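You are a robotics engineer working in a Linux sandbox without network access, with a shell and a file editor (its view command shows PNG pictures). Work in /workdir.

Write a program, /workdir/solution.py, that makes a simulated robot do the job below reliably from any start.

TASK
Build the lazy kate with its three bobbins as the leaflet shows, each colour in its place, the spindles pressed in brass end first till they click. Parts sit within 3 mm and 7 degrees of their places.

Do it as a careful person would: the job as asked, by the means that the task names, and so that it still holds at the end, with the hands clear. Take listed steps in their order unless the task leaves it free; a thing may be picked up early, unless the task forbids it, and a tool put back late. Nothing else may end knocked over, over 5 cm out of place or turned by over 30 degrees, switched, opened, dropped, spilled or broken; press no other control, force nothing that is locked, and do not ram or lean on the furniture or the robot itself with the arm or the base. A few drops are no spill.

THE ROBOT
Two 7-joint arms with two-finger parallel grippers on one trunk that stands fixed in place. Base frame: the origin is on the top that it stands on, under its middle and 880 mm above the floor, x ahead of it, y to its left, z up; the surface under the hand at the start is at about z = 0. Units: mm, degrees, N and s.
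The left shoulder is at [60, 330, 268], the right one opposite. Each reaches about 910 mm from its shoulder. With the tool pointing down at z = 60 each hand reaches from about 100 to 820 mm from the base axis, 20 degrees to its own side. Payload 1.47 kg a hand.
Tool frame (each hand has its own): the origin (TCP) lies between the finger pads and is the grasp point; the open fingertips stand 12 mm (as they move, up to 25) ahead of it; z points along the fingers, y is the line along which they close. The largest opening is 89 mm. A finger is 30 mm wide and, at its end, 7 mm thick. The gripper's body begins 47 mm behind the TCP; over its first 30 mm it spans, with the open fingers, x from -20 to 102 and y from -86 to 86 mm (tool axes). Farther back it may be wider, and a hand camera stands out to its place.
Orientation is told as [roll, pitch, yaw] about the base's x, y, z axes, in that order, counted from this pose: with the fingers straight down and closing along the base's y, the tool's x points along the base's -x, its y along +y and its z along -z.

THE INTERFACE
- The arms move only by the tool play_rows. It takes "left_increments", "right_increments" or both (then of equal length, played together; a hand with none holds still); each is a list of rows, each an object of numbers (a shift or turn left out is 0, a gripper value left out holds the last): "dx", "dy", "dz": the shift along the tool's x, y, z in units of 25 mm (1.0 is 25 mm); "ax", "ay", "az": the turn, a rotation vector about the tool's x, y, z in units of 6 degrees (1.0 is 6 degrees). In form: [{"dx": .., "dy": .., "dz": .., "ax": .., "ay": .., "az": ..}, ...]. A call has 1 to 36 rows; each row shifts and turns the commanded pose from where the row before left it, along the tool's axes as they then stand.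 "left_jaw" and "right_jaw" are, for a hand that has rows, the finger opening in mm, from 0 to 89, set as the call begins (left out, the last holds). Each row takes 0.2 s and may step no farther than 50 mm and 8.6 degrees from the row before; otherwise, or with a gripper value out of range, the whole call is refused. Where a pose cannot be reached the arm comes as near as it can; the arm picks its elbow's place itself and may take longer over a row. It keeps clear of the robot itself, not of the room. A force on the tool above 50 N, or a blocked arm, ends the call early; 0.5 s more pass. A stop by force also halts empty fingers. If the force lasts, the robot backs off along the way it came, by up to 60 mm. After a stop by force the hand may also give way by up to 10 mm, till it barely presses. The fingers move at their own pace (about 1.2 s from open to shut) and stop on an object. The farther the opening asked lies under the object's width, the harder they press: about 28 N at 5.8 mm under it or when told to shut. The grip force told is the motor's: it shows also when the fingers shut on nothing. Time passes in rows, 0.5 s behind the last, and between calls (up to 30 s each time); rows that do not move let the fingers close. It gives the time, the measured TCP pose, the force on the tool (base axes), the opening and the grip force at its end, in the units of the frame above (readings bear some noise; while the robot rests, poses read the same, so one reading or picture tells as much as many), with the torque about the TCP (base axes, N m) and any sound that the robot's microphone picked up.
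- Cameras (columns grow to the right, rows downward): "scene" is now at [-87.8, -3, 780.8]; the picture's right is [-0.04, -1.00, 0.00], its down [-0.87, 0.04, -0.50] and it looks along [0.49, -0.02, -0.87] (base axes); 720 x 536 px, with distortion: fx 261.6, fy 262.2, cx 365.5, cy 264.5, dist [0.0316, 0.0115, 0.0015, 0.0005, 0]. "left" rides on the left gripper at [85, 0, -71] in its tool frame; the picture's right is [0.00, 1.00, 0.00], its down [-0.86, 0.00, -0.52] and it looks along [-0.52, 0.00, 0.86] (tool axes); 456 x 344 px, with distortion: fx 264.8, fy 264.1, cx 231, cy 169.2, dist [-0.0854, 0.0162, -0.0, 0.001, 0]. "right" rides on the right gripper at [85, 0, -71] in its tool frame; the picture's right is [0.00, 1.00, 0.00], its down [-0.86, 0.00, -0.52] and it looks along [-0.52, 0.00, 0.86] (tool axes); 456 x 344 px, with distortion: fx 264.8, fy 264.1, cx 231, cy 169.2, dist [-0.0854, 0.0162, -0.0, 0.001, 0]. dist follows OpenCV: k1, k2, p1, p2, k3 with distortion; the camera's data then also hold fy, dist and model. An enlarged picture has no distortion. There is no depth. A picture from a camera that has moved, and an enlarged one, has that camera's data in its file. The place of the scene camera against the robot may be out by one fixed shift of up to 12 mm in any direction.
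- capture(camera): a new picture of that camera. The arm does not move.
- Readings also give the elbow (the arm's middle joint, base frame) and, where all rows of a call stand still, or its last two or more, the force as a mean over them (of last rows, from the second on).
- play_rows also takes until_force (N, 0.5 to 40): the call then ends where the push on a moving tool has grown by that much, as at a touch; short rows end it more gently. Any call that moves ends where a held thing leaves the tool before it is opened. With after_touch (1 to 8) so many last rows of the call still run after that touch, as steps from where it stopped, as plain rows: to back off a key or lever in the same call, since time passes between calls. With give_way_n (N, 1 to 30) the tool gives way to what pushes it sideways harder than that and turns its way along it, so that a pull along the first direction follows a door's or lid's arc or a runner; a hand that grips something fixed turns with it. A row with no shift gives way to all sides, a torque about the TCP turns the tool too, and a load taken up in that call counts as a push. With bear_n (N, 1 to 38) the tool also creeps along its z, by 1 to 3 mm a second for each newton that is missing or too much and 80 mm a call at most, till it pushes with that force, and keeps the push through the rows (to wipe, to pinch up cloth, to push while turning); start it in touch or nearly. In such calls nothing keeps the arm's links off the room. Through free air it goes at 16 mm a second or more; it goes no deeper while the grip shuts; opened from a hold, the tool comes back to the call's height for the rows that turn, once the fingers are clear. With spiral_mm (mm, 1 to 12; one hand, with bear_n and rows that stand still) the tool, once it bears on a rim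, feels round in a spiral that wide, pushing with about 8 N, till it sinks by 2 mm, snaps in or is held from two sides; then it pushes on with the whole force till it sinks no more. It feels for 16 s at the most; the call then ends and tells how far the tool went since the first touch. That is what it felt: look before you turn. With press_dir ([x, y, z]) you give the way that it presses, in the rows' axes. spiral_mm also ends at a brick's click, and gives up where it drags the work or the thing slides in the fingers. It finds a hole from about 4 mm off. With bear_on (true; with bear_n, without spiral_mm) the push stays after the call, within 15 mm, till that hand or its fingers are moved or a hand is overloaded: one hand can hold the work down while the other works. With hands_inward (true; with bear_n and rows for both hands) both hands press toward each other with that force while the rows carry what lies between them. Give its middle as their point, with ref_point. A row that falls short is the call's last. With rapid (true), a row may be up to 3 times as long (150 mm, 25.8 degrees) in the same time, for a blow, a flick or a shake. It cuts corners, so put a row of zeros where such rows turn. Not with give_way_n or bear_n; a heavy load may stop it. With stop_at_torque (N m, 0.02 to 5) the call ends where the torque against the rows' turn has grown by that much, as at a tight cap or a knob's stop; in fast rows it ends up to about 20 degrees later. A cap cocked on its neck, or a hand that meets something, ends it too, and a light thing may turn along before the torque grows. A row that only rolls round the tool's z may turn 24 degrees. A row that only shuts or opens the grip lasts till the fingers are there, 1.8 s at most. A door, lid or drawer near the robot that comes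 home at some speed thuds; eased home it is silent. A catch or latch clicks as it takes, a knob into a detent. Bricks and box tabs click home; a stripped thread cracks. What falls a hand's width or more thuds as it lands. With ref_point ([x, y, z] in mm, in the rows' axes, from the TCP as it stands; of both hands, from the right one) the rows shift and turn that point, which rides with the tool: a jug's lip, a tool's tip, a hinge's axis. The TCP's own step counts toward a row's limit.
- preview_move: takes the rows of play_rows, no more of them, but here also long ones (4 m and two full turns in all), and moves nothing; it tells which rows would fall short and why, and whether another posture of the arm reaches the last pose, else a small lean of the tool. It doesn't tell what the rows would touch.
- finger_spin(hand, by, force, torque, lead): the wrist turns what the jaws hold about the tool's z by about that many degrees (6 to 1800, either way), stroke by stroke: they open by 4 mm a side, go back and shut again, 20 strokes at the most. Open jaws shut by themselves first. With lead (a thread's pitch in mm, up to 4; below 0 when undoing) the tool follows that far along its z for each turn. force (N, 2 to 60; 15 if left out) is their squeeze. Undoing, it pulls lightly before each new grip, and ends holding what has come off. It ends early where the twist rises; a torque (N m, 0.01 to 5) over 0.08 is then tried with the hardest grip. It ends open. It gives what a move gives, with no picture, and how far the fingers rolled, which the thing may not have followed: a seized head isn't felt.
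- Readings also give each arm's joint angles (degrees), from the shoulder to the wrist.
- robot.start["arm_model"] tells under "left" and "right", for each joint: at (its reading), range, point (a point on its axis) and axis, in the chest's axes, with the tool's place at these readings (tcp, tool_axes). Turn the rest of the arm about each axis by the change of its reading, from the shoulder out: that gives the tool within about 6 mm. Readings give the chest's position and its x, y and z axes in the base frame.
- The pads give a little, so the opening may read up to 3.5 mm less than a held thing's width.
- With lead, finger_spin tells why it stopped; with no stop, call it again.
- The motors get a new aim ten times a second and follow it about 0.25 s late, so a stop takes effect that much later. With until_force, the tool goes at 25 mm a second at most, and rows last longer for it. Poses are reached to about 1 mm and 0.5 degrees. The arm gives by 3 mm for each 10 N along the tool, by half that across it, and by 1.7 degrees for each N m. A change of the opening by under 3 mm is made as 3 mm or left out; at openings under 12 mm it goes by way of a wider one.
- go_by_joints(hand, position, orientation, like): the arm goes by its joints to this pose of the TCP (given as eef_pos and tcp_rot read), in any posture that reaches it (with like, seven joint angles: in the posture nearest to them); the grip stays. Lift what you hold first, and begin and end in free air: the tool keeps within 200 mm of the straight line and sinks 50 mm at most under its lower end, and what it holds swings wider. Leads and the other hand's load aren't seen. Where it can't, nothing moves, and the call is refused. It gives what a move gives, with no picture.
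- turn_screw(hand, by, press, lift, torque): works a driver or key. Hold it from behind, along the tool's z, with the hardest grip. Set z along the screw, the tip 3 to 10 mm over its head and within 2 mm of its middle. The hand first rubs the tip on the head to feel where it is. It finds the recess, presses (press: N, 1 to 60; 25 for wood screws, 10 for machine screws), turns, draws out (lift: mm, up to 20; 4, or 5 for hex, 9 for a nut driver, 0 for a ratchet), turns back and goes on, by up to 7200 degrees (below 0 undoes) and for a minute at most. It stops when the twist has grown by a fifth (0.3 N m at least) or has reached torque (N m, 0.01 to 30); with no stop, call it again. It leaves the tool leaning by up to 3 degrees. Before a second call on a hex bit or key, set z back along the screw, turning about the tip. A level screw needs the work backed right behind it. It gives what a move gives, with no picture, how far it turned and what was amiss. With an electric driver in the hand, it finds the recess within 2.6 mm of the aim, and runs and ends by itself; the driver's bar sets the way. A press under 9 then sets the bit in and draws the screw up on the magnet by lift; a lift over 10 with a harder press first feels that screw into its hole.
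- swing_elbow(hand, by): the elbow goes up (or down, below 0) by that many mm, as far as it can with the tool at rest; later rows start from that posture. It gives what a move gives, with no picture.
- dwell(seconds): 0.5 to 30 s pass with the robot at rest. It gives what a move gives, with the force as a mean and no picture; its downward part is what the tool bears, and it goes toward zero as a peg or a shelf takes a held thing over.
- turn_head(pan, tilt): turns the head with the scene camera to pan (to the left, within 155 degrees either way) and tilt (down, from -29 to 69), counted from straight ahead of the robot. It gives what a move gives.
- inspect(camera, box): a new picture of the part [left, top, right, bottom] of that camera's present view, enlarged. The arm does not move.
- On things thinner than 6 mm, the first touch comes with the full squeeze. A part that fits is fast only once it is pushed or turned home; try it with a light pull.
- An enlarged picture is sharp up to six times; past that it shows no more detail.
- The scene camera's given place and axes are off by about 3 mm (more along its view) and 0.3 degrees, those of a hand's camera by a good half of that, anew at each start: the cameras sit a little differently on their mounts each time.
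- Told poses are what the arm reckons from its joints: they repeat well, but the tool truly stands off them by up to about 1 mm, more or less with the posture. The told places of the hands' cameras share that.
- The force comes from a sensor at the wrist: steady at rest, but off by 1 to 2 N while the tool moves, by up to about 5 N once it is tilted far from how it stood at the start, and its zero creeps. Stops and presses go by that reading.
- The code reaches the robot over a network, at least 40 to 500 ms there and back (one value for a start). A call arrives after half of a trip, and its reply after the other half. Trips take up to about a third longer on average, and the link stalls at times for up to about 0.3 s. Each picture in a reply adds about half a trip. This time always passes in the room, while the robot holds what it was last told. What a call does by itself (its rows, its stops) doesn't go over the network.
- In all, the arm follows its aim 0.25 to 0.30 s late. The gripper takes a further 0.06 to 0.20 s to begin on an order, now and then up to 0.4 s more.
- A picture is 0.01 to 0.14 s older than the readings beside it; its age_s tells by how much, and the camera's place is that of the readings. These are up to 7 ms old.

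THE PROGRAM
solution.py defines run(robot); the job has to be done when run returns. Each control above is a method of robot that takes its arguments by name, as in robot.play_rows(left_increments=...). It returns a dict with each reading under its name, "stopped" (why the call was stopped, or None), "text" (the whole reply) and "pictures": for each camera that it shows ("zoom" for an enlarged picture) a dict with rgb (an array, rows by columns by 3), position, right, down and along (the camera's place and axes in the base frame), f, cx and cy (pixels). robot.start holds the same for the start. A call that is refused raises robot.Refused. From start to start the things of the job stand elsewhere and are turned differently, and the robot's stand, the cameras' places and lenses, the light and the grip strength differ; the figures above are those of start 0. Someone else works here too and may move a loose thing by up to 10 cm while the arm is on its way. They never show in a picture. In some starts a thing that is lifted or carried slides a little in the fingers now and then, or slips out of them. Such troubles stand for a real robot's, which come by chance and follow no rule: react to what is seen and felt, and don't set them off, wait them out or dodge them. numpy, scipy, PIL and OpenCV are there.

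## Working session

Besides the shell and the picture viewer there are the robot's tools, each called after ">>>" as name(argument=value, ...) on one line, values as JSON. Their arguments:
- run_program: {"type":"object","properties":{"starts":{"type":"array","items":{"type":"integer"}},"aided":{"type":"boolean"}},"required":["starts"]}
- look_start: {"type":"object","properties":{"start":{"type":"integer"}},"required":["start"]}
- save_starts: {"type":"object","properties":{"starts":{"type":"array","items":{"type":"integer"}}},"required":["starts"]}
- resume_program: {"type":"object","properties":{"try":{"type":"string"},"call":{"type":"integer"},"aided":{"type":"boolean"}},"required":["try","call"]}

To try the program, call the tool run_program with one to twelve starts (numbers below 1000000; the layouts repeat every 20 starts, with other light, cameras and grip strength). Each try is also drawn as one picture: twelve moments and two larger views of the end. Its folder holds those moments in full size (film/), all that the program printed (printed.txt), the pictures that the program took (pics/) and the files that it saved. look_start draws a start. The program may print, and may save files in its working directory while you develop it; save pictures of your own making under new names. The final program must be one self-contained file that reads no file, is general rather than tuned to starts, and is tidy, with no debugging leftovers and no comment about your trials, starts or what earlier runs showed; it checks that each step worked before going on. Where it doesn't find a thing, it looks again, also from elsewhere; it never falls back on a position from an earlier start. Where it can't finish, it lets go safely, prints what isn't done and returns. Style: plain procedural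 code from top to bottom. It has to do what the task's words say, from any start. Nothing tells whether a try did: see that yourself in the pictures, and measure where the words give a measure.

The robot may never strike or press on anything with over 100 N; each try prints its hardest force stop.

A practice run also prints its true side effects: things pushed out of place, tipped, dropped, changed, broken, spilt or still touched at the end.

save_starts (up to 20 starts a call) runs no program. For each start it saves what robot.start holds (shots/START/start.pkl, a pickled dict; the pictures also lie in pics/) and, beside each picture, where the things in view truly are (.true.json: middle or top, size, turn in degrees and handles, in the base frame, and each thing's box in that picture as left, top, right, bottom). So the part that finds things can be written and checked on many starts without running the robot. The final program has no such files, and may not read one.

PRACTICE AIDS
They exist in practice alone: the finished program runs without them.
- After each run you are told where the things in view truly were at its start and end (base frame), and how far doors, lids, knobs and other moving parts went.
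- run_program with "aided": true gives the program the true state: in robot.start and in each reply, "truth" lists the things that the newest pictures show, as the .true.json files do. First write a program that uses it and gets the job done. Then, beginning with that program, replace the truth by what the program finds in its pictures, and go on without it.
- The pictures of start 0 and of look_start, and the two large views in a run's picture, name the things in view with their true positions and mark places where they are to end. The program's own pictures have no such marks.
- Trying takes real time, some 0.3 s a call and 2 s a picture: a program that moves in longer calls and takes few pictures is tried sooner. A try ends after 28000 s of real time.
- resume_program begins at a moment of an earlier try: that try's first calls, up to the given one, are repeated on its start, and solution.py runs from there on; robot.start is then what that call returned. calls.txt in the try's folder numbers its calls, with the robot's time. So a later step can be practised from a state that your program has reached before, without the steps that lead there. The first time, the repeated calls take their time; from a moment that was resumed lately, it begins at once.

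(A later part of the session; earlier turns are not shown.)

```bash
cd /workdir; sed -n 1,360p dev/p5.py
```

```text
# ---------------------------------------------------------------- getting to know the room

def calibrate(hand):
    """Corrects a hand camera's mount from three looks at the base; gives the base's pose as this hand finds it."""
    base, marks, sightings = STATE["fixtures"]["base"]["pose"], SHAPES["base"]["edges"][:, :3], []
    for yaw in (0, 80, 160):
        move(hand, *route(hand, (base[0] + UP * 150, tool_rotation(0, 0, yaw * SIDES[hand]))), opening=89)
        view = look(hand)
        if yaw == 0:
            set_grey(view)
        pose, _ = fit([view], "base", base, [8, 8, 0, 0, 0, 1])
        pose, score = fit([view], "base", pose, [1.5, 1.5, 2, 0.4, 0.4, 0.3])
        pixels = project(view, apply(pose, marks))
        if score > 0.25:
            sightings.append((view, in_picture(view, pixels), pixels))
    if len(sightings) < 2:
        raise Mishap(f"the {hand} hand's camera doesn't see the base")

    def misses(values):
        STATE["mount_error"][hand] = values[:3], turn(values[3:6], 1)
        guess = base[0] + (*values[6:8], 0), turn(UP, values[8]) @ base[1]
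        return guess, np.concatenate([(project(view, apply(guess, marks)) - pixels)[shown].ravel()
                                      for view, shown, pixels in sightings])

    usual, start = np.array([2, 2, 2, 0.2, 0.2, 0.2, 20, 20, 3]), misses(np.zeros(9))[1]
    slopes = np.array([misses(change)[1] - start for change in np.diag(usual / 4)]).T * 4
    return misses(-usual * np.linalg.solve(slopes.T @ slopes + 15 * np.eye(9), slopes.T @ start))[0]


def see_fixtures():
    """Finds the fixtures with the head camera, turning the head if need be."""
    for pan, tilt in ((0, 58), (0, 50), (15, 60), (-15, 60)):
        ask("turn_head", pan=pan, tilt=tilt)
        note_camera("scene")
        view = look("scene", grid((100, 680), (-600, 600), (0, 200)))
        set_grey(view)
        if find_fixtures(view):
            return view
    raise Mishap("the base, the rack or the leaflet isn't to be seen")


def learn_room():
    """Finds the fixtures, brings all cameras into agreement on the base, and reads the leaflet's colour order."""
    for hand in SIDES:
        note_camera(hand)
        park(hand)
    view = see_fixtures()
    found = {"scene": STATE["fixtures"]["base"]["pose"]}
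    for hand in SIDES:
        found[hand] = calibrate(hand)
        park(hand)
    base = (found["left"][0] + found["right"][0]) / 2, Rotation.from_matrix([found[h][1] for h in SIDES]).mean().as_matrix()
    STATE["bias"] = {camera: base[0] - pose[0] for camera, pose in found.items()}
    STATE["aim"] = {hand: tool_pose(hand) for hand in SIDES}
    if not find_fixtures(view):
        see_fixtures()
    STATE["fixtures"]["base"]["pose"] = base
    lay_floor()
    leaflet = STATE["fixtures"]["leaflet"]
    for margin in (10, 60):
        order = colour_order(look("scene", apply(leaflet["pose"], SHAPES["leaflet"]["skin"]), margin))
        if order:
            return order
    raise Mishap("the leaflet's colours can't be read")


def still_there(views, thing):
    """Whether the pictures show a loose part where it was, or what is built hides that place."""
    for view in views:
        pixels = project(view, apply(thing["pose"], colour_points(thing["kind"])))
        if in_picture(view, pixels).mean() > 0.7:
            if quality(view, thing) > 0.35 or refit(view, thing, 2.5)["quality"] > 0.3:
                return True
            if sample(np.float32(silhouettes(view, STATE["built"])), pixels[None]).mean() > 0.3:
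                return True
    return False


def survey(first=False):
    """Brings the loose parts and the clutter up to date from the head camera, with the hands aside."""
    for hand in SIDES:
        park(hand)
    middle = STATE["fixtures"]["board"]["pose"][0][1]
    views = [look("scene", grid((130, 620), (middle + y - 215, middle + y + 215), [0])) for y in (430, 0, -430)]
    STATE["loose"] = [thing for thing in STATE["loose"] if still_there(views, thing)]
    find_racked(views)
    find_parts(views)
    map_clutter(views)
    if first and not missing_parts():
        STATE["foreign"] |= (STATE["clutter"] > 0) & (STATE["floor"] == 0)


def parts_for(job):
    return [thing for thing in STATE["loose"] if (thing["kind"], thing["colour"]) == (job["kind"], job["colour"])]


def search_with_hands(job):
    """Looks for a job's part with the hand cameras, where the head camera may not see it."""
    STATE["mistaken"] = []
    for x, y, yaw in ((380, 0, 170), (330, 130, 90), (300, 380, 90), (480, 300, 60), (220, 520, 90)):
        for hand, side in SIDES.items():
            pose = np.array([x, y * side, 270.0]), tool_rotation(0, 0, yaw * side)
            park(OTHER[hand])
            if in_reach(hand, *route(hand, pose)):
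                move(hand, *route(hand, pose), opening=89)
                find_parts([look(hand)])
            if parts_for(job):
                return


# ---------------------------------------------------------------- taking a part

RODS = ("spindle", "core", "post")
SYMMETRIC = ("pad", "core", "bar")
GRIP_HEIGHTS = dict(spindle=36, core=36, post=17.5, knob=1.5)  # along a part's axis, as it is put on
LYING_GRIP_HEIGHTS = dict(spindle=-14, core=-17, post=-36)  # these leave room for the other hand
SLANTS = dict(post=-20)  # leaning the hand keeps it clear of the knobs
HOVER = 82
ASIDE = 70  # the cost of a grip that is only good for laying a part down elsewhere


def slant_of(grip):
    """By how much a held part's top leans toward the hand's camera."""
    return np.degrees(np.arctan2(grip[0, 2], -grip[2, 2]))


def needs_other_hand(kind, slant):
    return abs(slant) > 120 or (kind in RODS and abs(slant) > 52)


def slant_cost(kind, slant):
    """How awkward it is to put on a part that is held at this slant."""
    if abs(slant) <= 36:
        return abs(slant - SLANTS.get(kind, 0)) * (1 if kind in SLANTS else 0.25)
    if kind in RODS:
        return 20 + 0.25 * abs(slant + 90) if -125 < slant < -55 else np.inf
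    if kind in ("pulley", "disc", "knob") and abs(slant) > 150:
        return 20 + 0.25 * (180 - abs(slant))
    return 0.25 * slant if 0 < slant < 82 and kind != "bar" else np.inf


def grip_at(kind, rotation, height):
    """The grip at this height of a part that is so turned in the tool's frame, its width and the depth of its bite."""
    skin, point = SHAPES[kind]["skin"], UP * height
    near = (skin[abs(skin[:, 2] - height) < 12] - point) @ rotation.T
    width = 2 * near[:, 1].max()
    thickness = SHAPES[kind]["half"] - height * np.sign(rotation[2, 2]) if abs(rotation[2, 2]) > 0.7 else near[:, 2].max()
    bite = min(thickness - 1, fingertips(width))
    return (UP * (fingertips(width) - bite) - rotation @ point, rotation), width, bite


def grip_places(kind, slant):
    """Where along a part and along the fingers' width it may be gripped, each with a cost."""
    if kind not in RODS or not needs_other_hand(kind, slant):
        return [(GRIP_HEIGHTS.get(kind, 0), shift, 0.6 * abs(shift)) for shift in (0, -8, 8)]
    best, half = LYING_GRIP_HEIGHTS[kind], SHAPES[kind]["half"]
    heights = [height for height in best + np.arange(-48, 80, 12) if 9 - half < height < GRIP_HEIGHTS[kind] + 12]
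    return [(height, 0, 0.2 * abs(height - best) + ASIDE * (height > best)) for height in heights]


def possible_grips(thing):
    """Ways to hold a part from above as it lies, each with a cost."""
    kind, (position, rotation) = thing["kind"], thing["pose"]
    ways = [(rotation, 0)] + [(rotation @ turn(EYE[0], 180), 0)] * (kind in SYMMETRIC)
    if kind == "knob" and rotation[2, 2] < 0.9:
        ways.append((EYE, ASIDE))
    for own, extra in ways:
        level = np.degrees(np.arctan2(own[2, 1], own[2, 0]))
        spins = dict(bar=(90, 270), post=around(90)).get(kind, level + np.array(around(10)))
        for closing in (own @ turn(UP, spin)[:, 1] for spin in spins):
            for pitch in range(-50, 51, 10) if abs(closing[2]) < 0.4 else ():
                along = turn(closing, pitch) @ unit(closing * closing[2] - UP)
                held = np.array([np.cross(closing, along), closing, along]) @ own
                awkward = extra + min(slant_cost(kind, slant_of(held)), ASIDE)
                lean = 0.05 * abs(pitch) + max(abs(pitch) - 30, 0) + 20 * abs(closing[2])
                for height, shift, off in grip_places(kind, slant_of(held)) if awkward < 2 * ASIDE else ():
                    grip, width, bite = grip_at(kind, held, height)
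                    yield dict(pose=compose((position, own), invert((grip[0] + (shift, 0, 0), held))),
                               part=(position, own), width=width, bite=bite, aside=max(awkward, off) >= ASIDE,
                               cost=awkward + lean + off + 30 * (kind == "post" and width < 17))


def grip_plans(thing):
    """The grips for which there is room, for either hand, the best first."""
    grips, best = list(possible_grips(thing)), {}
    known = known_heights(without=thing)
    maps = spread_out(known, 2), spread_out(known, 9), spread_out(STATE["clutter"], 4)
    for width in {round(grip["width"]) for grip in grips}:
        group = [grip for grip in grips if round(grip["width"]) == width]
        for spare in (16, 8):
            needs = lifts(gripper_points(width + spare, width), [grip["pose"] for grip in group], *maps)
            for grip, hard, near, unknown in zip(group, *needs):
                rise, key = max(hard + 1, 0), tuple(grip["pose"][1].round(2).ravel())
                cost = grip["cost"] + 2 * rise - spare + 0.6 * min(max(near - rise, 0), 15)
                cost += 0.5 * min(max(unknown - rise, 0), 100)
                fits = rise < max(0.55 * grip["bite"], 1.5 if thing["kind"] == "spindle" else 3)
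                if fits and (key not in best or cost < best[key]["cost"]):
                    best[key] = dict(grip, pose=raised(grip["pose"], rise), opening=width + spare, cost=cost)
    plans = [dict(plan, hand=hand) for plan in best.values() for hand in SIDES]
    for plan in plans:
        plan["cost"] += hand_cost(plan["hand"], plan["pose"]) + 25 * sum(is_like(plan, one) for one in thing.get("failed", []))
        plan["cost"] -= 5 * is_close(STATE["aim"][plan["hand"]], raised(plan["pose"], HOVER))
    return sorted(plans, key=lambda plan: plan["cost"])


def hand_cost(hand, pose):
    """How much a hand has to cross over, turn its wrist or be woken for a pose."""
    yaw, now = (lean_and_yaw(hand, rotation)[1] * SIDES[hand] for rotation in (pose[1], STATE["aim"][hand][1]))
    crossing = max(-SIDES[hand] * pose[0][1], 0)
    return (0.06 * crossing + 0.025 * abs(yaw - 60) + 0.02 * abs(yaw - now) + 4 * STATE["parked"][hand]
            + 1000 * (not -25 < yaw < 285))


def is_like(plan, other):
    return plan["hand"] == other["hand"] and angle(plan["pose"][1][:, 0], other["pose"][1][:, 0]) < 28


def is_close(pose, other):
    shift, twist = compose(invert(pose), other)
    return np.linalg.norm(shift) < 18 and Rotation.from_matrix(twist).magnitude() < 0.3


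def first_in_reach(plans, above, refused):
    """The best plan whose pose the hand reaches from that far above; the others that were tried join the refused."""
    limit = len(refused) + 14
    for plan in plans:
        if len(refused) < limit and not any(is_like(plan, other) for other in refused):
            hand, hover = plan["hand"], raised(plan["pose"], above)
            park(OTHER[hand])
            if in_reach(hand, *([hover] if is_close(STATE["aim"][hand], hover) else route(hand, hover)), plan["pose"]):
                return plan
            refused.append(plan)
    return None


def refit(view, thing, slack):
    if not thing.get("racked"):
        return settle(view, thing, slack)
    pose, score = fit([view], thing["kind"], thing["pose"], [slack, slack, 0, 0.7, 0.7, 0], stiffness=0.01)
    return dict(thing, pose=pose, quality=score)


def fit_in_two(views, thing):
    """A part fitted to two pictures: as it seemed to rest or, if that fits clearly better, on whatever it may lie."""
    kind, pose = thing["kind"], thing["pose"]
    sight = unit(camera_pose(views[0])[0] - pose[0])
    axes = turn_onto(UP, sight)
    guesses = [fit(views, kind, (pose[0] + sight * by, pose[1]), [2.5, 2.5, 6, 7, 7, 3], axes)[0] for by in (0, 9, 20)]
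    free = [fit(views, kind, guess, [1, 1, 2, 2, 2, 1], axes)[0] for guess in guesses + [pose]]
    poses = [fit(views, kind, pose, [1, 1, 0, 0, 0, 1])[0]]
    poses += [one for one in free if resting_height(kind, one[0][None], one[1], False)[0] < one[0][2] + 5]
    scores = [np.mean([quality(view, dict(thing, pose=one)) for view in views]) for one in poses]
    scores[0] += 0.04
    return dict(thing, pose=poses[np.argmax(scores)], quality=max(scores))


def look_from_aside(hand, thing):
    """A second view of a part, from a little to the side where the hand has more room."""
    here, heights = STATE["aim"][hand], spread_out(np.maximum(known_heights(), STATE["clutter"]), 12)
    ways = [[compose(here, (EYE[1] * by, EYE)) for by in span(0, end, 9)] for end in (50, -50)]
    needs = [max(lifts(hand_points(hand), poses, heights)[0].max() + 8, 0) for poses in ways]
    side = np.argmin([need + 0.1 * abs(poses[-1][0][1]) for need, poses in zip(needs, ways)])
    move(hand, raised(here, needs[side]), raised(ways[side][-1], needs[side]), tolerance=np.inf)
    return look(hand, apply(thing["pose"], SHAPES[thing["kind"]]["skin"]), 25)


def look_closely(hand, thing):
    """Finds a part anew with the hand's camera: at its place, else anywhere in view."""
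    kind, colour = thing["kind"], thing["colour"]
    others = [other for other in all_things() if other is not thing]
    known = [other for other in others if other["kind"] not in ("base", "rack") or kind in ("bar", "knob", "post")]
    skin, marks = apply(thing["pose"], SHAPES[kind]["skin"]), apply(thing["pose"], colour_points(kind))
    view, here = look(hand, skin, 22), STATE["aim"][hand]
    if not thing.get("racked") and in_picture(view, project(view, marks)).mean() < 0.7:
        move(hand, *route(hand, (np.r_[marks.mean(0)[:2], here[0][2] + 20], here[1])), tolerance=np.inf)
        view = look(hand, skin, 22)
    found = [(refit(view, thing, 2 if thing.get("racked") else 4), view)]
    if thing.get("racked") and found[0][0]["quality"] > 0.3:
        return thing.update(found[0][0])
    for wide, rare, enough in ((False, False, 0.45), (True, False, 0.4), (True, True, 0.2)):
        view = look(hand) if wide and not rare else view
        found += [(guess, view) for guess in candidates(view, kind, colour, known, 1, rare) if is_free(guess, others)]
        best, seen_in = max(found, key=lambda one: one[0]["quality"])
        if best["quality"] > enough:
            break
    plain = tilt_of(kind, best["pose"][1]) < 0.5 and best["quality"] > 0.42 and kind not in INTO_BASE
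    if not plain and best["quality"] > 0.2:
        best = fit_in_two([seen_in, look_from_aside(hand, best)], dict(best, measured=True))
    if best["quality"] < 0.3:
        raise doubt(thing, f"the {kind} isn't where it was")
    moved = np.linalg.norm(best["pose"][0] - thing["pose"][0]) > 25
    thing.update(best, racked=best.get("racked", False), refused=[] if moved else thing["refused"])


def forget(thing):
    STATE["loose"] = [other for other in STATE["loose"] if other is not thing]


def doubt(thing, why):
    """The mishap of not getting at a part. After a second one it counts as something else, and the part is sought anew."""
    thing["doubts"] = thing.get("doubts", 0) + 1
    if thing["doubts"] > 1:
        forget(thing)
        STATE["mistaken"].append(thing)
    return Mishap(why)


def close_on(hand, thing, pose, width):
    """Shuts the fingers on a part that lies in this pose, which centres it between them; tells whether they hold it."""
    set_fingers(hand, width - 8)
    if not -5 < reading(hand, "width") - width < 4:
        return False
    position, rotation = compose(invert(tool_pose(hand)), pose)
    if "box" in SHAPES[thing["kind"]]:
        across = rotation[:, abs(rotation[1]).argmax()]
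    else:
        across = EYE[1] - rotation[1, 2] * rotation[:, 2]
    grip = position * (1, 0, 1), turn_onto(across * np.sign(across[1]), EYE[1]) @ rotation
    STATE["held"][hand] = dict(kind=thing["kind"], colour=thing["colour"], width=width, grip=grip)
    return True


def take(thing):
    """Picks a loose part up; gives the hand that holds it."""
    thing.update(refused=[], measured=False)
    for looks in range(5):
        plan = first_in_reach(grip_plans(thing), HOVER, thing["refused"])
        if not plan:
            raise doubt(thing, f"no hand finds room at the {thing['kind']} and reaches it")
        hand, hover = plan["hand"], raised(plan["pose"], HOVER)
        if looks and is_close(STATE["aim"][hand], hover):
            break
        try:
            travel(hand, hover, plan["opening"])
            if thing["measured"]:
                break
            look_closely(hand, thing)
        except Mishap:
            thing.setdefault("failed", []).append(plan)
            raise
    else:
        raise Mishap(f"the {thing['kind']} is seen differently from each side")
    move(hand, hover, opening=plan["opening"], tolerance=2.5)
    left = feel_to(hand, plan["pose"], 5)
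    if STATE["reading"]["stopped"]:
        follow(hand, [raised(STATE["aim"][hand], 0.7)])
    held = left < (12 if thing["kind"] == "spindle" else 4) and close_on(hand, thing, plan["part"], plan["width"])
    if not held:
        thing.setdefault("failed", []).append(plan)
        set_fingers(hand, plan["opening"])
    else:
        forget(thing)
    move(hand, hover, step=35, tolerance=np.inf)
    if not held:
        raise Mishap(f"the fingers didn't get the {thing['kind']}")
    if plan["aside"]:
        raise Mishap(f"the {thing['kind']} has to be laid down for a better grip")
    return hand
```

```bash
cd /workdir; sed -n 361,710p dev/p5.py; cat dev/hook.py; cat dev/ed.py
```

```text
def check_grip(hand):
    """Sees whether the held part has slid down or up in the fingers, or swung between them; gives its pose."""
    held, tool = STATE["held"][hand], tool_pose(hand)
    kind, pose, closing = held["kind"], compose(tool, held["grip"]), tool[1][:, 1]
    shape, down = SHAPES[kind], unit(closing * closing[2] - UP)
    view = look(hand, apply(pose, shape["skin"]), 16)
    axes = np.c_[np.cross(closing, down), closing, down]
    reach = max(shape["half"] - 12, 0)
    pivot = apply(pose, UP * np.clip(apply(invert(held["grip"]), 12 * UP)[2], -reach, reach))
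    squash = np.diag([1, reading(hand, "width") / held["width"] if kind == "pad" else 1, 1])
    start, swing = (pose[0], tool[1] @ squash @ held["grip"][1]), min(150 / shape["size"], 6)
    spread = [1.5, 0.5, 0, 0.5, 1, 0] if kind == "spindle" else [0.25, 0.5, 3, 0, 0, 0]
    fits = [fit([view], kind, start, spread, axes, stiffness=0.01, pivot=pivot)]
    for slide, lean in [(0, 0), (9, 0), (-9, 0)] + [(0, swing * times) for times in (3, -3, 6, -6, 10, -10)]:
        if fits[0][1] < 0.55:
            guess = raised(swung(start, pivot, turn(closing, lean)), -slide)
            other, score = fit([view], kind, guess, [0.25, 0.5, 3, 0, swing, 0], axes, stiffness=0.01, pivot=pivot)
            fits.append((other, score - 0.09))
    best, score = max(fits, key=lambda one: one[1])
    if score > 0.12:
        held["grip"] = apply(invert(tool), best[0]), tool[1].T @ best[1] @ np.linalg.inv(start[1]) @ pose[1]
    return compose(tool, held["grip"])


def hand_over(giver):
    """Passes a part that lies or is upside down in the fingers to the other hand, which takes it by its top."""
    taker, side, held = OTHER[giver], SIDES[giver], STATE["held"][giver]
    kind, meeting = held["kind"], np.array([370.0, 0, 330])
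    if kind in RODS:
        giving, taking = tool_rotation(0, -45, -90 * side), tool_rotation(0, 45, -90 * side)
    else:
        giving, taking = tool_rotation(0, 89, 90 * side), tool_rotation(89 * side, 0, 0)
    axis, wanted = giving @ held["grip"][1][:, 2], -taking[:, 2]
    giving = turn_onto(axis, wanted) @ giving
    move(giver, *route(giver, (meeting - giving @ held["grip"][0], giving)), step=35)
    part = check_grip(giver)
    grip, width, _ = grip_at(kind, turn(EYE[1], 180 - SLANTS.get(kind, 0)), GRIP_HEIGHTS.get(kind, 0))
    poses = [compose((part[0], part[1] @ turn(UP, spin)), invert(grip)) for spin in around(180 if kind == "post" else 2)]
    pose = max(poses, key=lambda one: np.trace(one[1].T @ taking))
    move(taker, *route(taker, compose(pose, (-60 * UP, EYE))), opening=width + 20)
    taken = feel_to(taker, pose, 7) < 5 and close_on(taker, held, part, width)
    leaver = giver if taken else taker
    let_go(leaver)
    move(leaver, compose(STATE["aim"][leaver], (-110 * UP, EYE)), step=25, tolerance=np.inf)
    park(leaver)
    if not taken:
        raise Mishap(f"the {taker} hand didn't get the {kind} from the other")
    return taker


def put_down(hand):
    """Sets what a hand holds on the freest spot on its side of the board."""
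    held, side = STATE["held"][hand], SIDES[hand]
    slant = slant_of(held["grip"][1])
    spots = apply(STATE["fixtures"]["board"]["pose"], grid(span(-70, 90, 12), side * span(130, 340, 12), [0]))
    poses = [(spot, tool_rotation(0, 0, yaw * side) @ turn(EYE[1], (slant + 45) % 90 - 45))
             for yaw in (20, 90) for spot in spots]
    heights = np.maximum(known_heights(), STATE["clutter"])
    needs = lifts(hand_points(hand), poses, *[spread_out(heights, by) for by in (4, 16, 32, 50)])
    best = [raised(poses[i], needs[0][i]) for i in np.argsort(np.array([30, 3, 1, 0.3]) @ np.array(needs))[:100:5]]
    pose = next((one for one in best if in_reach(hand, *route(hand, raised(one, HOVER)), one)), best[0])
    travel(hand, raised(pose, HOVER))
    feel_to(hand, raised(pose, -8), 4)
    rest = compose(tool_pose(hand), held["grip"])
    STATE["loose"].append(dict(kind=held["kind"], colour=held["colour"], pose=rest,
                               racked=held["kind"] in INTO_BASE and rest[1][2, 2] > 0.9))
    let_go(hand)
    move(hand, raised(pose, HOVER + SHAPES[held["kind"]]["half"]), step=35, tolerance=np.inf)


# ---------------------------------------------------------------- putting a part on

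# The leaflet's steps in their order, with the height of each part's middle over the base's.
STEPS = dict(spindle=75, pad=17, pulley=29, core=72, disc=112.5, bar=130, knob=148.5, post=55.5)
INTO_BASE = ("spindle", "post")
PLAY = dict(spindle=0.6, post=0.7, bar=0.8, knob=1.1, pad=1.3, pulley=1.5, core=1.5, disc=1.5)  # in lining a part up
NUDGES = np.vstack([np.zeros((3, 3)), EYE[:2], -EYE[:2], grid((-1.2, 1.2), (-1.2, 1.2), [0])])


def list_jobs(order):
    base, jobs = STATE["fixtures"]["base"]["pose"], []
    for kind, height in STEPS.items():
        for place, colour in zip(dict(bar=HOLES[1:2], post=[MORTISE]).get(kind, HOLES), order):
            jobs.append(dict(kind=kind, colour=colour if kind in ("pulley", "core", "disc") else None,
                             pose=(apply(base, place + UP * height), base[1])))
    return jobs


def entry_height(job):
    """How far above its place a part is as it meets its hole or its spindle's tip."""
    top = 13 if job["kind"] in INTO_BASE else STEPS["spindle"] + SHAPES["spindle"]["half"]
    return top - STEPS[job["kind"]] + SHAPES[job["kind"]]["half"]


def mouths(kind):
    """Where a part meets its hole or its spindles first."""
    return HOLES * (0, 1, 0) - UP * SHAPES[kind]["half"] if kind == "bar" else [-UP * SHAPES[kind]["half"]]


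def on_its_spindles(job):
    """A job with its place moved to where the parts put on so far have found the spindles to stand."""
    places, offsets = apply(job["pose"], mouths(job["kind"])), []
    found = np.vstack([places] + [thing.get("found", places) for thing in STATE["built"]])
    for place in places:
        near = (found - place) * (1, 1, 0)
        offsets.append(near[np.linalg.norm(near, axis=1) < 10].mean(0))
    yaw = np.degrees((offsets[-1][0] - offsets[0][0]) / (HOLES[0, 1] - HOLES[-1, 1]))
    return dict(job, pose=(job["pose"][0] + np.mean(offsets, 0), turn(UP, yaw) @ job["pose"][1]))


def placing_plans(hand, job):
    """The hand's poses that would put the held part in its place, and how far above that it has to let go."""
    held, kind = STATE["held"][hand], job["kind"]
    spins = around(180) if "box" in SHAPES[kind] else twist_in_hand(hand, job) + np.array(around(10))
    poses = [compose((job["pose"][0], job["pose"][1] @ turn(UP, spin)), invert(held["grip"])) for spin in spins]
    around_it = [thing for thing in all_things() if np.linalg.norm((thing["pose"][0] - job["pose"][0])[:2]) > 5]
    maps = spread_out(known_heights(), 2), spread_out(np.maximum(height_map(around_it), STATE["clutter"]), 9)
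    hard, near = lifts(gripper_points(held["width"] + 12, held["width"]), poses, *maps)
    rises = np.maximum(hard + 1.5, 0)
    plans = [dict(hand=hand, pose=raised(pose, rise), rise=rise,
                  cost=0.5 * rise + 0.5 * np.clip(crowding - rise, 0, 25) + hand_cost(hand, pose))
             for pose, rise, crowding in zip(poses, rises, near) if rise < entry_height(job) - 9]
    return sorted(plans, key=lambda plan: plan["cost"])


def twist_in_hand(hand, job):
    """The turn about its axis at which the held part would be put on if the hand kept its yaw."""
    rotation = job["pose"][1].T @ STATE["aim"][hand][1] @ STATE["held"][hand]["grip"][1]
    return np.degrees(np.arctan2(rotation[1, 0] - rotation[0, 1], rotation[0, 0] + rotation[1, 1]))


def sight_hole(hand, job, touching):
    """Corrects the grip from a close picture of the held part's end; gives how far off its hole seems from there."""
    held, tool, base = STATE["held"][hand], tool_pose(hand), STATE["fixtures"]["base"]["pose"]
    kind, pose = held["kind"], compose(tool, held["grip"])
    foot = -UP * SHAPES[kind]["half"]
    hole, end = apply(job["pose"], foot + UP * entry_height(job)), apply(pose, foot)
    view = look(hand, [hole, end], 16)
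    if touching:
        pose = raised(pose, hole[2] - end[2])
    pose, score = fit([view], kind, pose, [1.5, 1.5, 0, 0, 0, 0], stiffness=0.004)
    if score > 0.1:
        held["grip"] = compose(invert(tool), pose)
    seen, score = fit([view], "base", base, [1, 1, 0, 0, 0, 0], stiffness=0.01)
    return (seen[0] - base[0]) * (score > 0.05)


def seat_for(hand, job, offset):
    """The pose near the hand's present one that would put the held part home, and how far above it the hand ends."""
    for plan in placing_plans(hand, job):
        if is_like(plan, dict(hand=hand, pose=STATE["aim"][hand])):
            return (plan["pose"][0] + offset - UP * plan["rise"], plan["pose"][1]), plan["rise"]
    raise Mishap(f"the {job['kind']} has turned in the fingers")


def thread(hand, job):
    """Lowers the held part onto its spindle or into its hole, trying anew where it doesn't go in."""
    kind, entry, held = job["kind"], entry_height(job), STATE["held"][hand]
    above, slant = entry + (18 if kind in INTO_BASE else 12), slant_of(held["grip"][1])
    plan = first_in_reach(placing_plans(hand, job), above, [])
    if not plan:
        raise Mishap(f"the {hand} hand doesn't reach the {kind}'s place")
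    move(hand, *route(hand, raised(plan["pose"], above - plan["rise"])), step=40)
    offset, touching = np.zeros(3), False
    for attempt, nudge in enumerate(NUDGES if kind in INTO_BASE else NUDGES[1:]):
        if not touching:
            check_grip(hand)
        if abs(slant_of(held["grip"][1]) - slant) > 16 and kind not in INTO_BASE:
            raise Mishap(f"the {kind} has swung in the fingers")
        if kind in INTO_BASE and not touching:
            move(hand, raised(seat_for(hand, job, 0)[0], above))
            offset = sight_hole(hand, job, False)
        seat, rise = seat_for(hand, job, offset + 2 * PLAY[kind] * nudge)
        line_up(hand, raised(seat, entry + 5), apply(held["grip"], mouths(kind)), PLAY[kind])
        if kind == "spindle":
            feel_to(hand, raised(STATE["aim"][hand], -entry - 6.5), 4)
        else:
            ease_down(hand, entry + 5 - rise + (2.5 if rise < 2 else 0))
        pose = compose(tool_pose(hand), held["grip"]) if kind == "spindle" else check_grip(hand)
        off = apply(pose, mouths(kind)).mean(0) - apply(job["pose"], mouths(kind)).mean(0)
        if off[2] < entry - 7 and np.linalg.norm(off[:2]) < 6 and angle(pose[1][:, 2], UP) < (3 if kind == "bar" else 14):
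            if kind != "spindle":
                job["found"] = apply(pose, -np.array(mouths(kind)))
            if kind != "spindle" or press_in(hand, seat):
                return
        touching = kind in INTO_BASE and off[2] > entry - 7 and attempt % 4 < 3
        if touching:
            sight_hole(hand, job, True)
        move(hand, raised(STATE["aim"][hand], (entry + 8 if touching else above) - min(off[2], entry)), step=25)
    raise Mishap(f"the {kind} doesn't go in")


def press_in(hand, line):
    """Presses the held spindle down in short steps, keeping the hand on this line; tells whether it is fast."""
    STATE["heard"], rest = "", reading(hand, "contact_force")[2]
    for _ in range(16):
        (position, rotation), aim = tool_pose(hand), STATE["aim"][hand]
        twist = Rotation.from_matrix(line[1] @ rotation.T).as_rotvec(degrees=True)
        step = 0.8 * (line[0] - position) * (1, 1, 0) - 2.5 * UP
        if not follow(hand, [(aim[0] + step, turn(twist, 0.6) @ aim[1])]):
            break
        if "snap" in STATE["heard"] or "click" in STATE["heard"] or reading(hand, "contact_force")[2] - rest > 30:
            break
    follow(hand, [tool_pose(hand)])
    if "snap" in STATE["heard"] or "click" in STATE["heard"]:
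        return True
    return feel_to(hand, raised(STATE["aim"][hand], 12), 3.5) > 4


def seen_height(hand, job):
    """How far above its place the hand's camera sees a job's part, or None if it isn't there at all."""
    kind, skin = job["kind"], SHAPES[job["kind"]]["skin"]
    rises = span(0, entry_height(job), 1.5)
    view = look(hand, np.vstack([apply(raised(job["pose"], rise), skin) for rise in rises[[0, -1]]]), 8)
    thing = dict(job, racked=kind == "spindle")
    scores = [quality(view, dict(thing, pose=raised(job["pose"], rise))) - 0.0005 * rise for rise in rises]
    fits = [fit([view], kind, raised(job["pose"], rise), [0.7, 0.7, 2, 0, 0, 0], stiffness=0.02)[0]
            for rise in (0, rises[np.argmax(scores)])]
    scores = [quality(view, dict(thing, pose=pose)) + bonus for pose, bonus in zip(fits, (0.04, 0))]
    return (fits[np.argmax(scores)][0] - job["pose"][0])[2] if max(scores) > (0.2 if kind == "spindle" else 0.3) else None


def push_down(hand, job):
    """Pushes a part that hangs on its spindle down with the fingertips; tells whether it is felt to be home."""
    rotation = tool_rotation(0, 0, lean_and_yaw(hand, STATE["aim"][hand][1])[1])
    top = job["pose"][0] + UP * (SHAPES[job["kind"]]["half"] + fingertips(13))
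    goal = raised((top, rotation), max(lifts(gripper_points(13, 13), [(top, rotation)], known_heights())[0][0] + 2, 0))
    above = raised((top, rotation), entry_height(job) + 15)
    move(hand, *route(hand, above), opening=0 if job["kind"] == "knob" else 13)
    feel_to(hand, raised(goal, -4 if goal[0][2] < top[2] + 3 else 0), 8)
    home = STATE["reading"]["stopped"] and abs(tool_pose(hand)[0][2] - top[2]) < 2.5
    move(hand, above, step=35, tolerance=np.inf)
    return home


def put_on(hand, job):
    """Puts the held part in its place and makes sure that it is there."""
    kind, slipped = job["kind"], False
    try:
        thread(hand, job)
        let_go(hand)
    except Mishap as mishap:
        if STATE["held"][hand]:
            raise
        print(mishap)
        slipped = True
        set_fingers(hand, 70)
    rotation = STATE["aim"][hand][1]
    upright = tool_rotation(0, 0, lean_and_yaw(hand, rotation)[1]) if rotation[2, 2] > -0.8 else rotation
    move(hand, raised(STATE["aim"][hand], max(228 - STATE["aim"][hand][0][2], 30)), tolerance=np.inf)
    if slipped or upright is not rotation:
        move(hand, *route(hand, (job["pose"][0] * (1, 1, 0) + UP * 235, upright)))
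    height = seen_height(hand, job)
    if kind in INTO_BASE and height is not None and (height > 5 or slipped and kind == "spindle"):
        STATE["loose"].append(dict(job, pose=raised(job["pose"], height), racked=True))
        raise Mishap(f"the {kind} stands loose in its hole")
    for _ in range(2):
        if kind not in INTO_BASE and (height is None or height > (8 if kind in ("pad", "pulley") else 3.5)):
            height = 0 if push_down(hand, job) else seen_height(hand, job)
    if height is None:
        raise Mishap(f"the {kind} isn't in its place")
    if height > 8:
        print(f"The {kind} seems to sit {height:.0f} mm too high.")
    STATE["built"].append(job)


# ---------------------------------------------------------------- the whole job

def free_hands():
    """Lays down whatever is held and takes both hands aside."""
    for hand in sorted(SIDES, key=lambda one: STATE["held"][one] is not None):
        try:
            if STATE["held"][hand]:
                put_down(hand)
            park(hand)
        except Mishap as mishap:
            print(mishap)


def is_on_base(thing):
    floor = STATE["floor"][cells_of(apply(thing["pose"], SHAPES[thing["kind"]]["skin"]))]
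    return not thing.get("racked") and (floor > STATE["floor"].max() - 2).mean() > 0.1


def gap_between(*things):
    one, other = (apply(thing["pose"], SHAPES[thing["kind"]]["skin"][::5]) for thing in things)
    return np.linalg.norm(one[:, None] - other, axis=2).min()


def choose_part(job):
    """What to pick up next: whatever lies on the base, else the handiest part for the job, else what is in its way."""
    parts = sorted(parts_for(job), key=lambda thing: (len(thing.get("failed", [])) // 2, thing.get("racked", False),
                                                      np.linalg.norm(thing["pose"][0] - job["pose"][0])))
    if not parts:
        raise Mishap(f"no {job['kind']} is to be found")
    strays = [thing for thing in STATE["loose"] if is_on_base(thing) and len(thing.get("failed", [])) < 3]
    neighbours = [thing for thing in STATE["loose"] if not thing.get("racked") and gap_between(thing, parts[0]) < 45]
    neighbours.sort(key=lambda thing: gap_between(thing, parts[0]))
    for part in strays + parts + neighbours:
        if grip_plans(part):
            return part
    raise doubt(parts[0], f"there is no room to grip the {job['kind']}")


def build_in(job):
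    """Does one job, looking round and beginning anew after each mishap; tells whether it is done."""
    for _ in range(9):
        try:
            if not parts_for(job):
                search_with_hands(job)
            part = choose_part(job)
            hand = take(part)
            if (part["kind"], part["colour"]) != (job["kind"], job["colour"]):
                raise Mishap(f"a {part['kind']} was in the way and is laid aside")
            if needs_other_hand(job["kind"], slant_of(STATE["held"][hand]["grip"][1])):
                hand = hand_over(hand)
            put_on(hand, job)
            return True
        except Mishap as mishap:
            print(mishap)
            free_hands()
            survey()
    return False


def run(robot):
    cameras = (*SIDES, "scene")
    STATE.update(robot=robot, reading=robot.start, heard="", cameras={}, grey={}, fixtures={}, built=[], loose=[],
                 mistaken=[], clutter=np.zeros(CELLS, np.float32), bias={camera: np.zeros(3) for camera in cameras},
                 mount_error={camera: (np.zeros(3), EYE) for camera in cameras},
                 held=dict.fromkeys(SIDES), parked=dict.fromkeys(SIDES, False))
    STATE["aim"] = {hand: tool_pose(hand) for hand in SIDES}
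    left_to_do = ["all"]
    try:
        jobs = list_jobs(learn_room())
        STATE["parts"] = [(job["kind"], job["colour"]) for job in jobs]
        left_to_do = [f"{colour or ''} {kind}".strip() for kind, colour in STATE["parts"]]
        survey(first=True)
        for job in jobs:
            if not build_in(on_its_spindles(job)):
                break
            left_to_do.pop(0)
    except (Mishap, robot.Refused) as mishap:
        print(mishap)
    free_hands()
    print("Not built in: " + ", ".join(left_to_do) if left_to_do else "The lazy kate is built.")


# ---- development hook (not part of the final program)
import pickle as _pk, time as _tm, copy as _cp, traceback as _tb
_LOG = open('log.txt', 'w'); _N = [0]; _PICS = []; _REC = []; _TRUTH = [None]; _T0 = _tm.time()
_LIMIT = [1150]
_NAME = {'felt brake pad': 'pad', 'bobbin pulley': 'pulley', 'bobbin core': 'core', 'bobbin end disc': 'disc', 'spindle knob': 'knob', 'top bar': 'bar', 'yarn guide post': 'post'}
np.set_printoptions(precision=1, suppress=True, linewidth=200)
def _log(*a): print(*a, file=_LOG); _LOG.flush()
def print(*a, **k):
    import builtins
    builtins.print(*a, **k)
    if not k: _log('!!', *a)
_ask = ask
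def ask(control, **a):
    r = _ask(control, **a); _N[0] += 1
    if r.get('t', 0) > _LIMIT[0]: _LIMIT[0] = 1e9; raise TimeoutError('dev limit')
    if r.get('truth') is not None and r.get('pictures'): _TRUTH[0] = r['truth']
    if control == 'inspect': _PICS.append((_N[0], a['camera'], {k: v for k, v in r['pictures']['zoom'].items() if k != 'rgb'}, r.get('truth')))
    elif control == 'play_rows':
        h = 'left' if 'left_increments' in a else 'right'
        ex = [l[:110] for l in r['text'].split('\n') if not l.startswith(('stopped', 't:', 'left_', 'right_', 'chest', 'head', 'left joints', 'right joints'))]
        _log(f"   #{_N[0]} t={r['t']} {h[0]} n={len(a[h + '_increments'])}{' g' if 'until_force' in a else ''} p={tool_pose(h)[0]} r={r[h + '_tcp_rot']} F={r[h + '_contact_force']} w={r[h + '_width']}", (r['stopped'] or '')[:70], *ex)
    elif control == 'preview_move':
        if 'every' not in r['text']: _log(f"   #{_N[0]} preview", r['text'][:200].replace('\n', ' '))
    else: _log(f"   #{_N[0]} t={r.get('t')}", control, r['stopped'] or '')
    return r
_fit = fit; _FIT = [0]
def fit(*a, **k):
    r = _fit(*a, **k)
    if a[3][0] in (0.25, 1.5): _FIT[0] = r[1]
    return r
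def _desc(t, pose=None):
    pose = pose or t['pose']
    s = f"{t['kind']} {t.get('colour') or ''} {pose[0]} tilt {angle(pose[1][:, 2], UP):.1f} q={t.get('quality', 0):.2f}"
    c = [o for o in _TRUTH[0] or [] if _NAME.get(o['name'], 'spindle' if 'spindle' in o['name'] else '') == t['kind']]
    if c:
        o = min(c, key=lambda o: np.linalg.norm(o['centre'] - pose[0])); s += f" | err {pose[0] - o['centre']} true tilt {o['tilt']}"
    return s
def _grip(h):
    g = STATE['held'][h]
    return g and f"grip {g['grip'][0]} up {np.degrees(g['grip'][1][:2, 2])}"
def _wrap(name, after=None, save=False):
    f = globals()[name]
    def w(*a, **k):
        n0, p0, t0 = _N[0], len(_PICS), _tm.process_time()
        if save: snap = _cp.deepcopy((a, {k: v for k, v in STATE.items() if k not in ('robot', 'reading', 'floor', 'clutter', 'foreign')}, {k: v for k, v in STATE['reading'].items() if k not in ('pictures', 'arm_model')}))
        r = 'raised'
        try:
            r = f(*a, **k); return r
        finally:
            try: txt = after(r, *a) if after and not (isinstance(r, str) and r == 'raised') else r
            except Exception as e: txt = repr(e)
            _log(f"{name}[{len(_REC)}] #{n0} ({_tm.process_time() - t0:.1f}s):", txt)
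            if save:
                _REC.append(dict(name=name, n=n0, snap=snap, pics=_PICS[p0:], after=_cp.deepcopy((a, STATE['held'], STATE['loose']))))
                _pk.dump(_REC[-1], open(f'rec{len(_REC) - 1:03d}.pkl', 'wb'))
    globals()[name] = w
_wrap('look_closely', lambda r, h, t: _desc(t), True)
_wrap('check_grip', lambda r, h, *a: f"{_desc(dict(STATE['held'][h], quality=_FIT[0]), r)} {_grip(h)}", True)
_wrap('sight_hole', lambda r, h, j, t: f"touch={t} offset {r} {_grip(h)}", True)
_wrap('seen_height', lambda r, h, j: f"{r} {_desc(j)}", True)
_wrap('survey', lambda r: f"missing {missing_parts()} odd " + '; '.join(_desc(t) for t in STATE['loose'] if not t.get('racked') and (t.get('quality', 0) < .45 or t['pose'][1][2, 2] < .99)), True)
_wrap('first_in_reach', lambda r, *a: r and f"{r['hand']} {r['pose'][0]} lean,yaw {lean_and_yaw(r['hand'], r['pose'][1])[0]} {lean_and_yaw(r['hand'], r['pose'][1])[1]:.0f} cost {r['cost']:.1f} open {r.get('opening')} rise {r.get('rise')}")
_wrap('learn_room', lambda r: f"{r} base {STATE['fixtures']['base']['pose'][0]} bias {STATE['bias']} mount {[STATE['mount_error'][h][0] for h in SIDES]}", True)
for _n in ('press_in', 'push_down', 'hand_over', 'put_down', 'search_with_hands'): _wrap(_n)
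_build = build_in
def build_in(job):
    _log(f"=== JOB {job['kind']} {job['colour']} {job['pose'][0]} t={STATE['reading']['t']} wall={_tm.time() - _T0:.0f}")
    return _build(job)
_run = run
def run(robot):
    try: _run(robot)
    except TimeoutError: _log('dev limit')
    except Exception:
        _log(_tb.format_exc()); raise
    _log('END', STATE['reading']['t'], f"wall={_tm.time() - _T0:.0f}")
    look('scene', apply(STATE['fixtures']['base']['pose'], grid((-60, 60), (-125, 125), (0, 170))), 10)
def sub(f,a,b):
    f=f'/workdir/dev/{f}.py'; s=open(f).read(); assert s.count(a)==1,(f,a,s.count(a)); open(f,'w').write(s.replace(a,b))
def func(f,name,new):
    """replace a top-level function"""
    import re
    f=f'/workdir/dev/{f}.py'; s=open(f).read(); a=s.index(f'def {name}(')
    m=re.search(r'\n\n\n(?=\S)',s[a:]); b=a+m.start()+1 if m else len(s)
    open(f,'w').write(s[:a]+new.strip('\n')+'\n'+s[b:])
```

```bash
cd /workdir; ls runs | tail -30; grep -h -o "w=[0-9.]* .*" runs/024_*/log.txt | sed 's/w=[0-9.]* *//; s/[0-9.]\+/N/g' | sort | uniq -c | sort -rn | head -30; cat dev/u23.py; cat dev/u15.py; cat dev/u7.py; cat dev/rl.py
```

```text
021_start169
022_start171
022_start172
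022_start173
022_start174
022_start176
022_start177
022_start178
022_start179
023_start181
023_start184
023_start186
023_start192
023_start193
023_start194
023_start196
023_start197
024_start201
024_start204
024_start205
024_start206
024_start211
024_start212
024_start213
024_start214
024_start216
024_start217
024_start218
024_start219
025_start214
   3325 
    140 stopped in row N (right hand): the force on the tool changed by as muc
     72 stopped in row N (left hand): the force on the tool changed by as muc
     69 stopped in row N (left hand): the force on the tool changed by as much
     48 stopped in row N (right hand): the force on the tool changed by as mu
     36 heard: snap
     10 stops so far: N, the hardest at N N
      3 left hand out of reach, approached as far as the arm can: row N (row N: the arm would meet the other arm; shor
      3 heard: thud
      2 stopped in row N (right hand): the held thing left the tool; the comm heard: thud
      2 stopped in row N (left hand): the held thing left the tool; the comman heard: thud
      1 stopped in row N (right hand): the force on the tool passed its limit stops so far: N, the hardest at N N
      1 stopped in row N (left hand): the held thing left the tool; the comman
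      1 right hand out of reach, approached as far as the arm can: row N (row N: joint N at its end (N is at the shoul
      1 left hand out of reach, approached as far as the arm can: row N (row N: the arm would meet the other arm; sh
from rl import *
import re
g=loadsrc('p1','p2','p3','p4','p5'); globals().update(g)
for run in sorted(glob.glob('/workdir/runs/'+sys.argv[1])):
    ids=[int(m[1]) for l in open(run+'/log.txt') if (m:=re.match(r'survey\[(\d+)\]',l))]; ref=None; out=[]
    for i in ids[:12]:
        try: r,a,V=load(g,run,i)
        except Exception: continue
        if r['name']!='survey' or len(V)<3: continue
        base=STATE['fixtures']['base']['pose']
        s,_=fit([V[1]],'base',ref or base,[5,5,0,0,0,1.5]); s,sc=fit([V[1]],'base',s,[1,1,0,0,0,.3])
        if ref is None: ref=s; out.append(f"ref{(s[0]-base[0])[:2].round(1)} q{sc:.2f}"); continue
        d=(apply(s,HOLES)-apply(ref,HOLES))[[0,2],:2].round(1); out.append(f"{len(STATE['built'])}:{d.ravel()} q{sc:.2f}")
    if len(out)>1: print(run[-3:],' '.join(out).replace('  ',' '))
# offline replay of surveys: u15.py 'run:idx,idx'
from rl import *
g=loadsrc('p1','p2','p3','p4','p5'); globals().update(g); ims=[];L=[]
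NAME={'felt brake pad':'pad','bobbin pulley':'pulley','bobbin core':'core','bobbin end disc':'disc','spindle knob':'knob','top bar':'bar','yarn guide post':'post'}
g['park']=lambda h:None
for arg in sys.argv[1:]:
 pat,idx=arg.split(':')
 for run in sorted(glob.glob(f'/workdir/runs/{pat}')):
  for i in map(int,idx.split(',')):
    r,a,V=load(g,run,i); it=iter(V); g['look']=lambda *x:next(it); t0=time.time(); old=[id(t) for t in STATE['loose']]; keep=list(STATE['loose'])
    survey(i==1); T=[o for v in V for o in v['truth'] or []]; out=[]
    for t in STATE['loose']:
        if id(t) in old or t.get('racked'): continue
        c=[o for o in T if NAME.get(o['name'],'spindle' if 'spindle' in o['name'] else '')==t['kind']]
        e=min([(np.linalg.norm(o['centre']-t['pose'][0]),o['tilt']) for o in c],default=(99,0)); tl=angle(t['pose'][1][:,2],UP)
        if i>1 or e[0]>5 or t['quality']<.45 or abs(e[1]-tl)>8: out.append(f"{t['kind']} {t['pose'][0].round().astype(int)} t{tl:.0f}/{e[1]} q{t['quality']:.2f} e{e[0]:.0f}")
    print(run[-3:],i,f'{time.time()-t0:.0f}s',missing_parts(),'; '.join(out),flush=True)
# offline replay of look_closely: u7.py 'run:idx,idx'
from rl import *
g=loadsrc('p1','p2','p3','p4','p5'); ims=[];L=[]
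NAME={'felt brake pad':'pad','bobbin pulley':'pulley','bobbin core':'core','bobbin end disc':'disc','spindle knob':'knob','top bar':'bar','yarn guide post':'post'}
for arg in sys.argv[1:]:
  run,idx=arg.split(':'); run=glob.glob(f'/workdir/runs/{run}')[0]
  ids=list(map(int,idx.split(','))) if idx else [int(f[-7:-4]) for f in sorted(glob.glob(run+'/rec*.pkl'))]
  for i in ids:
    if pk(f'{run}/rec{i:03d}')['name']!='look_closely': continue
    r,a,V=load(g,run,i); it=iter(V+V[-1:]*3); g['look']=lambda *x:next(it)
    h,t=a; t0=time.time(); t.setdefault('refused',[]); g['look_from_aside']=lambda *x:V[-1]
    try: g['look_closely'](h,t)
    except g['Mishap'] as e: print(i,e); continue
    c=[o for o in V[0]['truth'] or [] if NAME.get(o['name'],'spindle' if 'spindle' in o['name'] else '')==t['kind']]
    o=min(c,key=lambda o:np.linalg.norm(o['centre']-t['pose'][0]),default=dict(centre=t['pose'][0],tilt=None))
    print(run[-3:],i,t['kind'],t['pose'][0].round(1),'tilt',round(g['angle'](t['pose'][1][:,2],g['UP'])),'q',round(t['quality'],2),'err',(t['pose'][0]-o['centre']).round(1),o['tilt'],round(time.time()-t0,1))
    ims.append(draw(g,V[0],V[0]['rgb'],[t],s=1,box=260)); L.append(str(i))
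mont(ims[:24],'/workdir/m1.png',6,labels=L[:24])
# record loader: rebuilds STATE and views for a record of a run
from tl import *
import copy
def zooms(run):
    calls=[int(l.split()[0]) for l in open(f'{run}/calls.txt') if 'inspect' in l]
    files=sorted(glob.glob(f'{run}/pics/*_zoom.png'),key=lambda f:int(os.path.basename(f).split('_')[0]))
    return dict(zip(calls,files))
def load(g,run,i):
    r=pk(f'{run}/rec{i:03d}')
    a,S,rd=copy.deepcopy(r['snap']); g['STATE'].clear(); g['STATE'].update(S); g['STATE']['reading']=rd
    g['STATE']['clutter']=np.zeros(g['CELLS'],np.float32)
    if S['fixtures']: g['lay_floor']()
    Z=zooms(run); V=[]
    for n,cam,meta,truth in r['pics']:
        p=dict(meta)
        if 'rgb' not in p: p['rgb']=np.array(Image.open(Z[n]).convert('RGB'))
        v=mkview(g,p,cam); v['rgb']=p['rgb']; v['truth']=truth; v['n']=n; V.append(v)
    return r,a,V
```

```bash
cd /workdir; grep -h "out of reach" runs/02[0-5]_*/log.txt | cut -c1-260 | head -20; nproc; (cd dev; timeout 560 python3 u15.py '024_start20*:1' ) 2>&1 | cut -c1-400
```

```text
   #550 t=901.3 r n=17 g p=[ 199.5 -236.1   51.5] r=[-0.1, 0.0, -30.0] F=[0.5, 0.1, -0.6] w=39.7  right hand out of reach, approached as far as the arm can: row 15 (row 15: joint 2, 4 at its end (1 is at the 
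   #97 t=365.6 r n=3 p=[131.6 182.  116.6] r=[0.1, -0.3, -88.7] F=[-0.4, -0.2, 0.0] w=24.0  right hand out of reach, approached as far as the arm can: row 3 (row 3: the arm would meet the other arm; sho stops so far: 2, the hardest at 55 N
   #99 t=367.9 r n=10 p=[131.4 182.5 164.6] r=[0.1, -0.1, -89.2] F=[-0.5, -0.4, -0.5] w=24.0  right hand out of reach, approached as far as the arm can: row 4 (row 4: the arm would meet the other arm; sho stops so far: 2, the hardest at 55 N
   #157 t=612.7 r n=3 p=[130.5 183.4 122.3] r=[-0.1, 0.0, -89.1] F=[-0.5, -0.4, -0.2] w=23.5  right hand out of reach, approached as far as the arm can: row 3 (row 3: the arm would meet the other arm; sho stops so far: 2, the hardest at 55 N
   #159 t=614.9 r n=10 p=[130.9 184.2 162.4] r=[-0.2, 0.0, -89.1] F=[-0.5, -0.6, -0.1] w=23.5  right hand out of reach, approached as far as the arm can: row 4 (row 4: the arm would meet the other arm; sho stops so far: 2, the hardest at 55 N
   #71 t=149.2 l n=5 p=[249.5 300.8 128.8] r=[0.1, -17.5, 20.0] F=[-0.1, 0.0, 0.2] w=7.5  left hand out of reach, approached as far as the arm can: row 5 (row 5: joint 2, 4 at its end (1 is at the sho
   #72 t=150.2 l n=1 p=[250.5 301.4 127.4] r=[0.1, -17.5, 20.1] F=[0.0, 0.1, -0.4] w=7.5  left hand out of reach, approached as far as the arm can: row 1 (row 1: joint 2, 4 at its end (1 is at the sho
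   #73 t=151.2 l n=1 p=[250.4 301.2 126.2] r=[0.3, -16.9, 20.0] F=[0.2, -0.4, -0.3] w=7.5  left hand out of reach, approached as far as the arm can: row 1 (row 1: joint 2, 4 at its end (1 is at the sho
   #74 t=152.2 l n=1 p=[250.5 301.2 126.3] r=[0.3, -17.0, 20.0] F=[0.3, -0.1, -0.4] w=7.5  left hand out of reach, approached as far as the arm can: row 1 (row 1: joint 2, 4 at its end (1 is at the sho
   #124 t=234.0 l n=10 p=[250.1 301.  129.4] r=[0.1, -17.6, 20.2] F=[-0.1, 0.0, -0.1] w=7.5  left hand out of reach, approached as far as the arm can: row 10 (row 10: joint 2, 4 at its end (1 is at the s
   #125 t=235.0 l n=1 p=[250.8 300.8 127.9] r=[0.1, -17.5, 20.2] F=[0.1, -0.1, -0.1] w=7.5  left hand out of reach, approached as far as the arm can: row 1 (row 1: joint 2, 4 at its end (1 is at the sho
   #126 t=236.1 l n=1 p=[250.6 301.  127. ] r=[0.3, -17.0, 20.1] F=[0.3, -0.3, 0.0] w=7.5  left hand out of reach, approached as far as the arm can: row 1 (row 1: joint 2, 4 at its end (1 is at the sho
   #127 t=237.1 l n=1 p=[250.7 300.6 125.6] r=[0.3, -17.0, 20.1] F=[-0.3, 0.0, -0.2] w=7.5  left hand out of reach, approached as far as the arm can: row 1 (row 1: joint 2, 4 at its end (1 is at the sho
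   #433 t=849.5 r n=6 p=[ 223.9 -280.1   38.6] r=[-0.3, -0.1, -59.5] F=[-0.4, 0.0, 0.2] w=22.2  right hand out of reach, approached as far as the arm can: row 1 (row 1: joint 4 at its end (1 is at the shoul
   #154 t=214.5 l n=29 p=[ 206.8 -261.7  222.5] r=[0.3, -0.2, 49.3] F=[-0.4, 0.1, 0.1] w=47.5  left hand out of reach, approached as far as the arm can: row 22 (row 22: the arm would meet the other arm; sh
   #155 t=215.3 l n=7 p=[ 206.8 -261.4  222.6] r=[0.2, -0.2, 49.3] F=[-0.5, 0.2, 0.0] w=47.5  left hand out of reach, approached as far as the arm can: row 1 (row 1: the arm would meet the other arm; shor
   #156 t=216.2 l n=7 p=[ 206.8 -261.4  222.6] r=[0.2, -0.2, 49.3] F=[-0.5, 0.2, 0.0] w=47.5  left hand out of reach, approached as far as the arm can: row 1 (row 1: the arm would meet the other arm; shor
   #157 t=217.0 l n=7 p=[ 206.8 -261.4  222.5] r=[0.2, -0.2, 49.3] F=[-0.5, 0.2, -0.1] w=47.5  left hand out of reach, approached as far as the arm can: row 1 (row 1: the arm would meet the other arm; shor
2
201 1 14s [] disc [ 346 -453   18] t0/0 q0.58 e5; pulley [401 364  20] t0/0 q0.37 e4
204 1 14s [] pad [333 283  16] t0/0 q0.61 e5; core [433 322  52] t0/0 q0.57 e6; pulley [293 393  20] t0/0 q0.53 e7
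205 1 13s [] pulley [413 317  35] t37/0 q0.49 e21
206 1 12s [] pulley [397 476  20] t180/0 q0.42 e2
```

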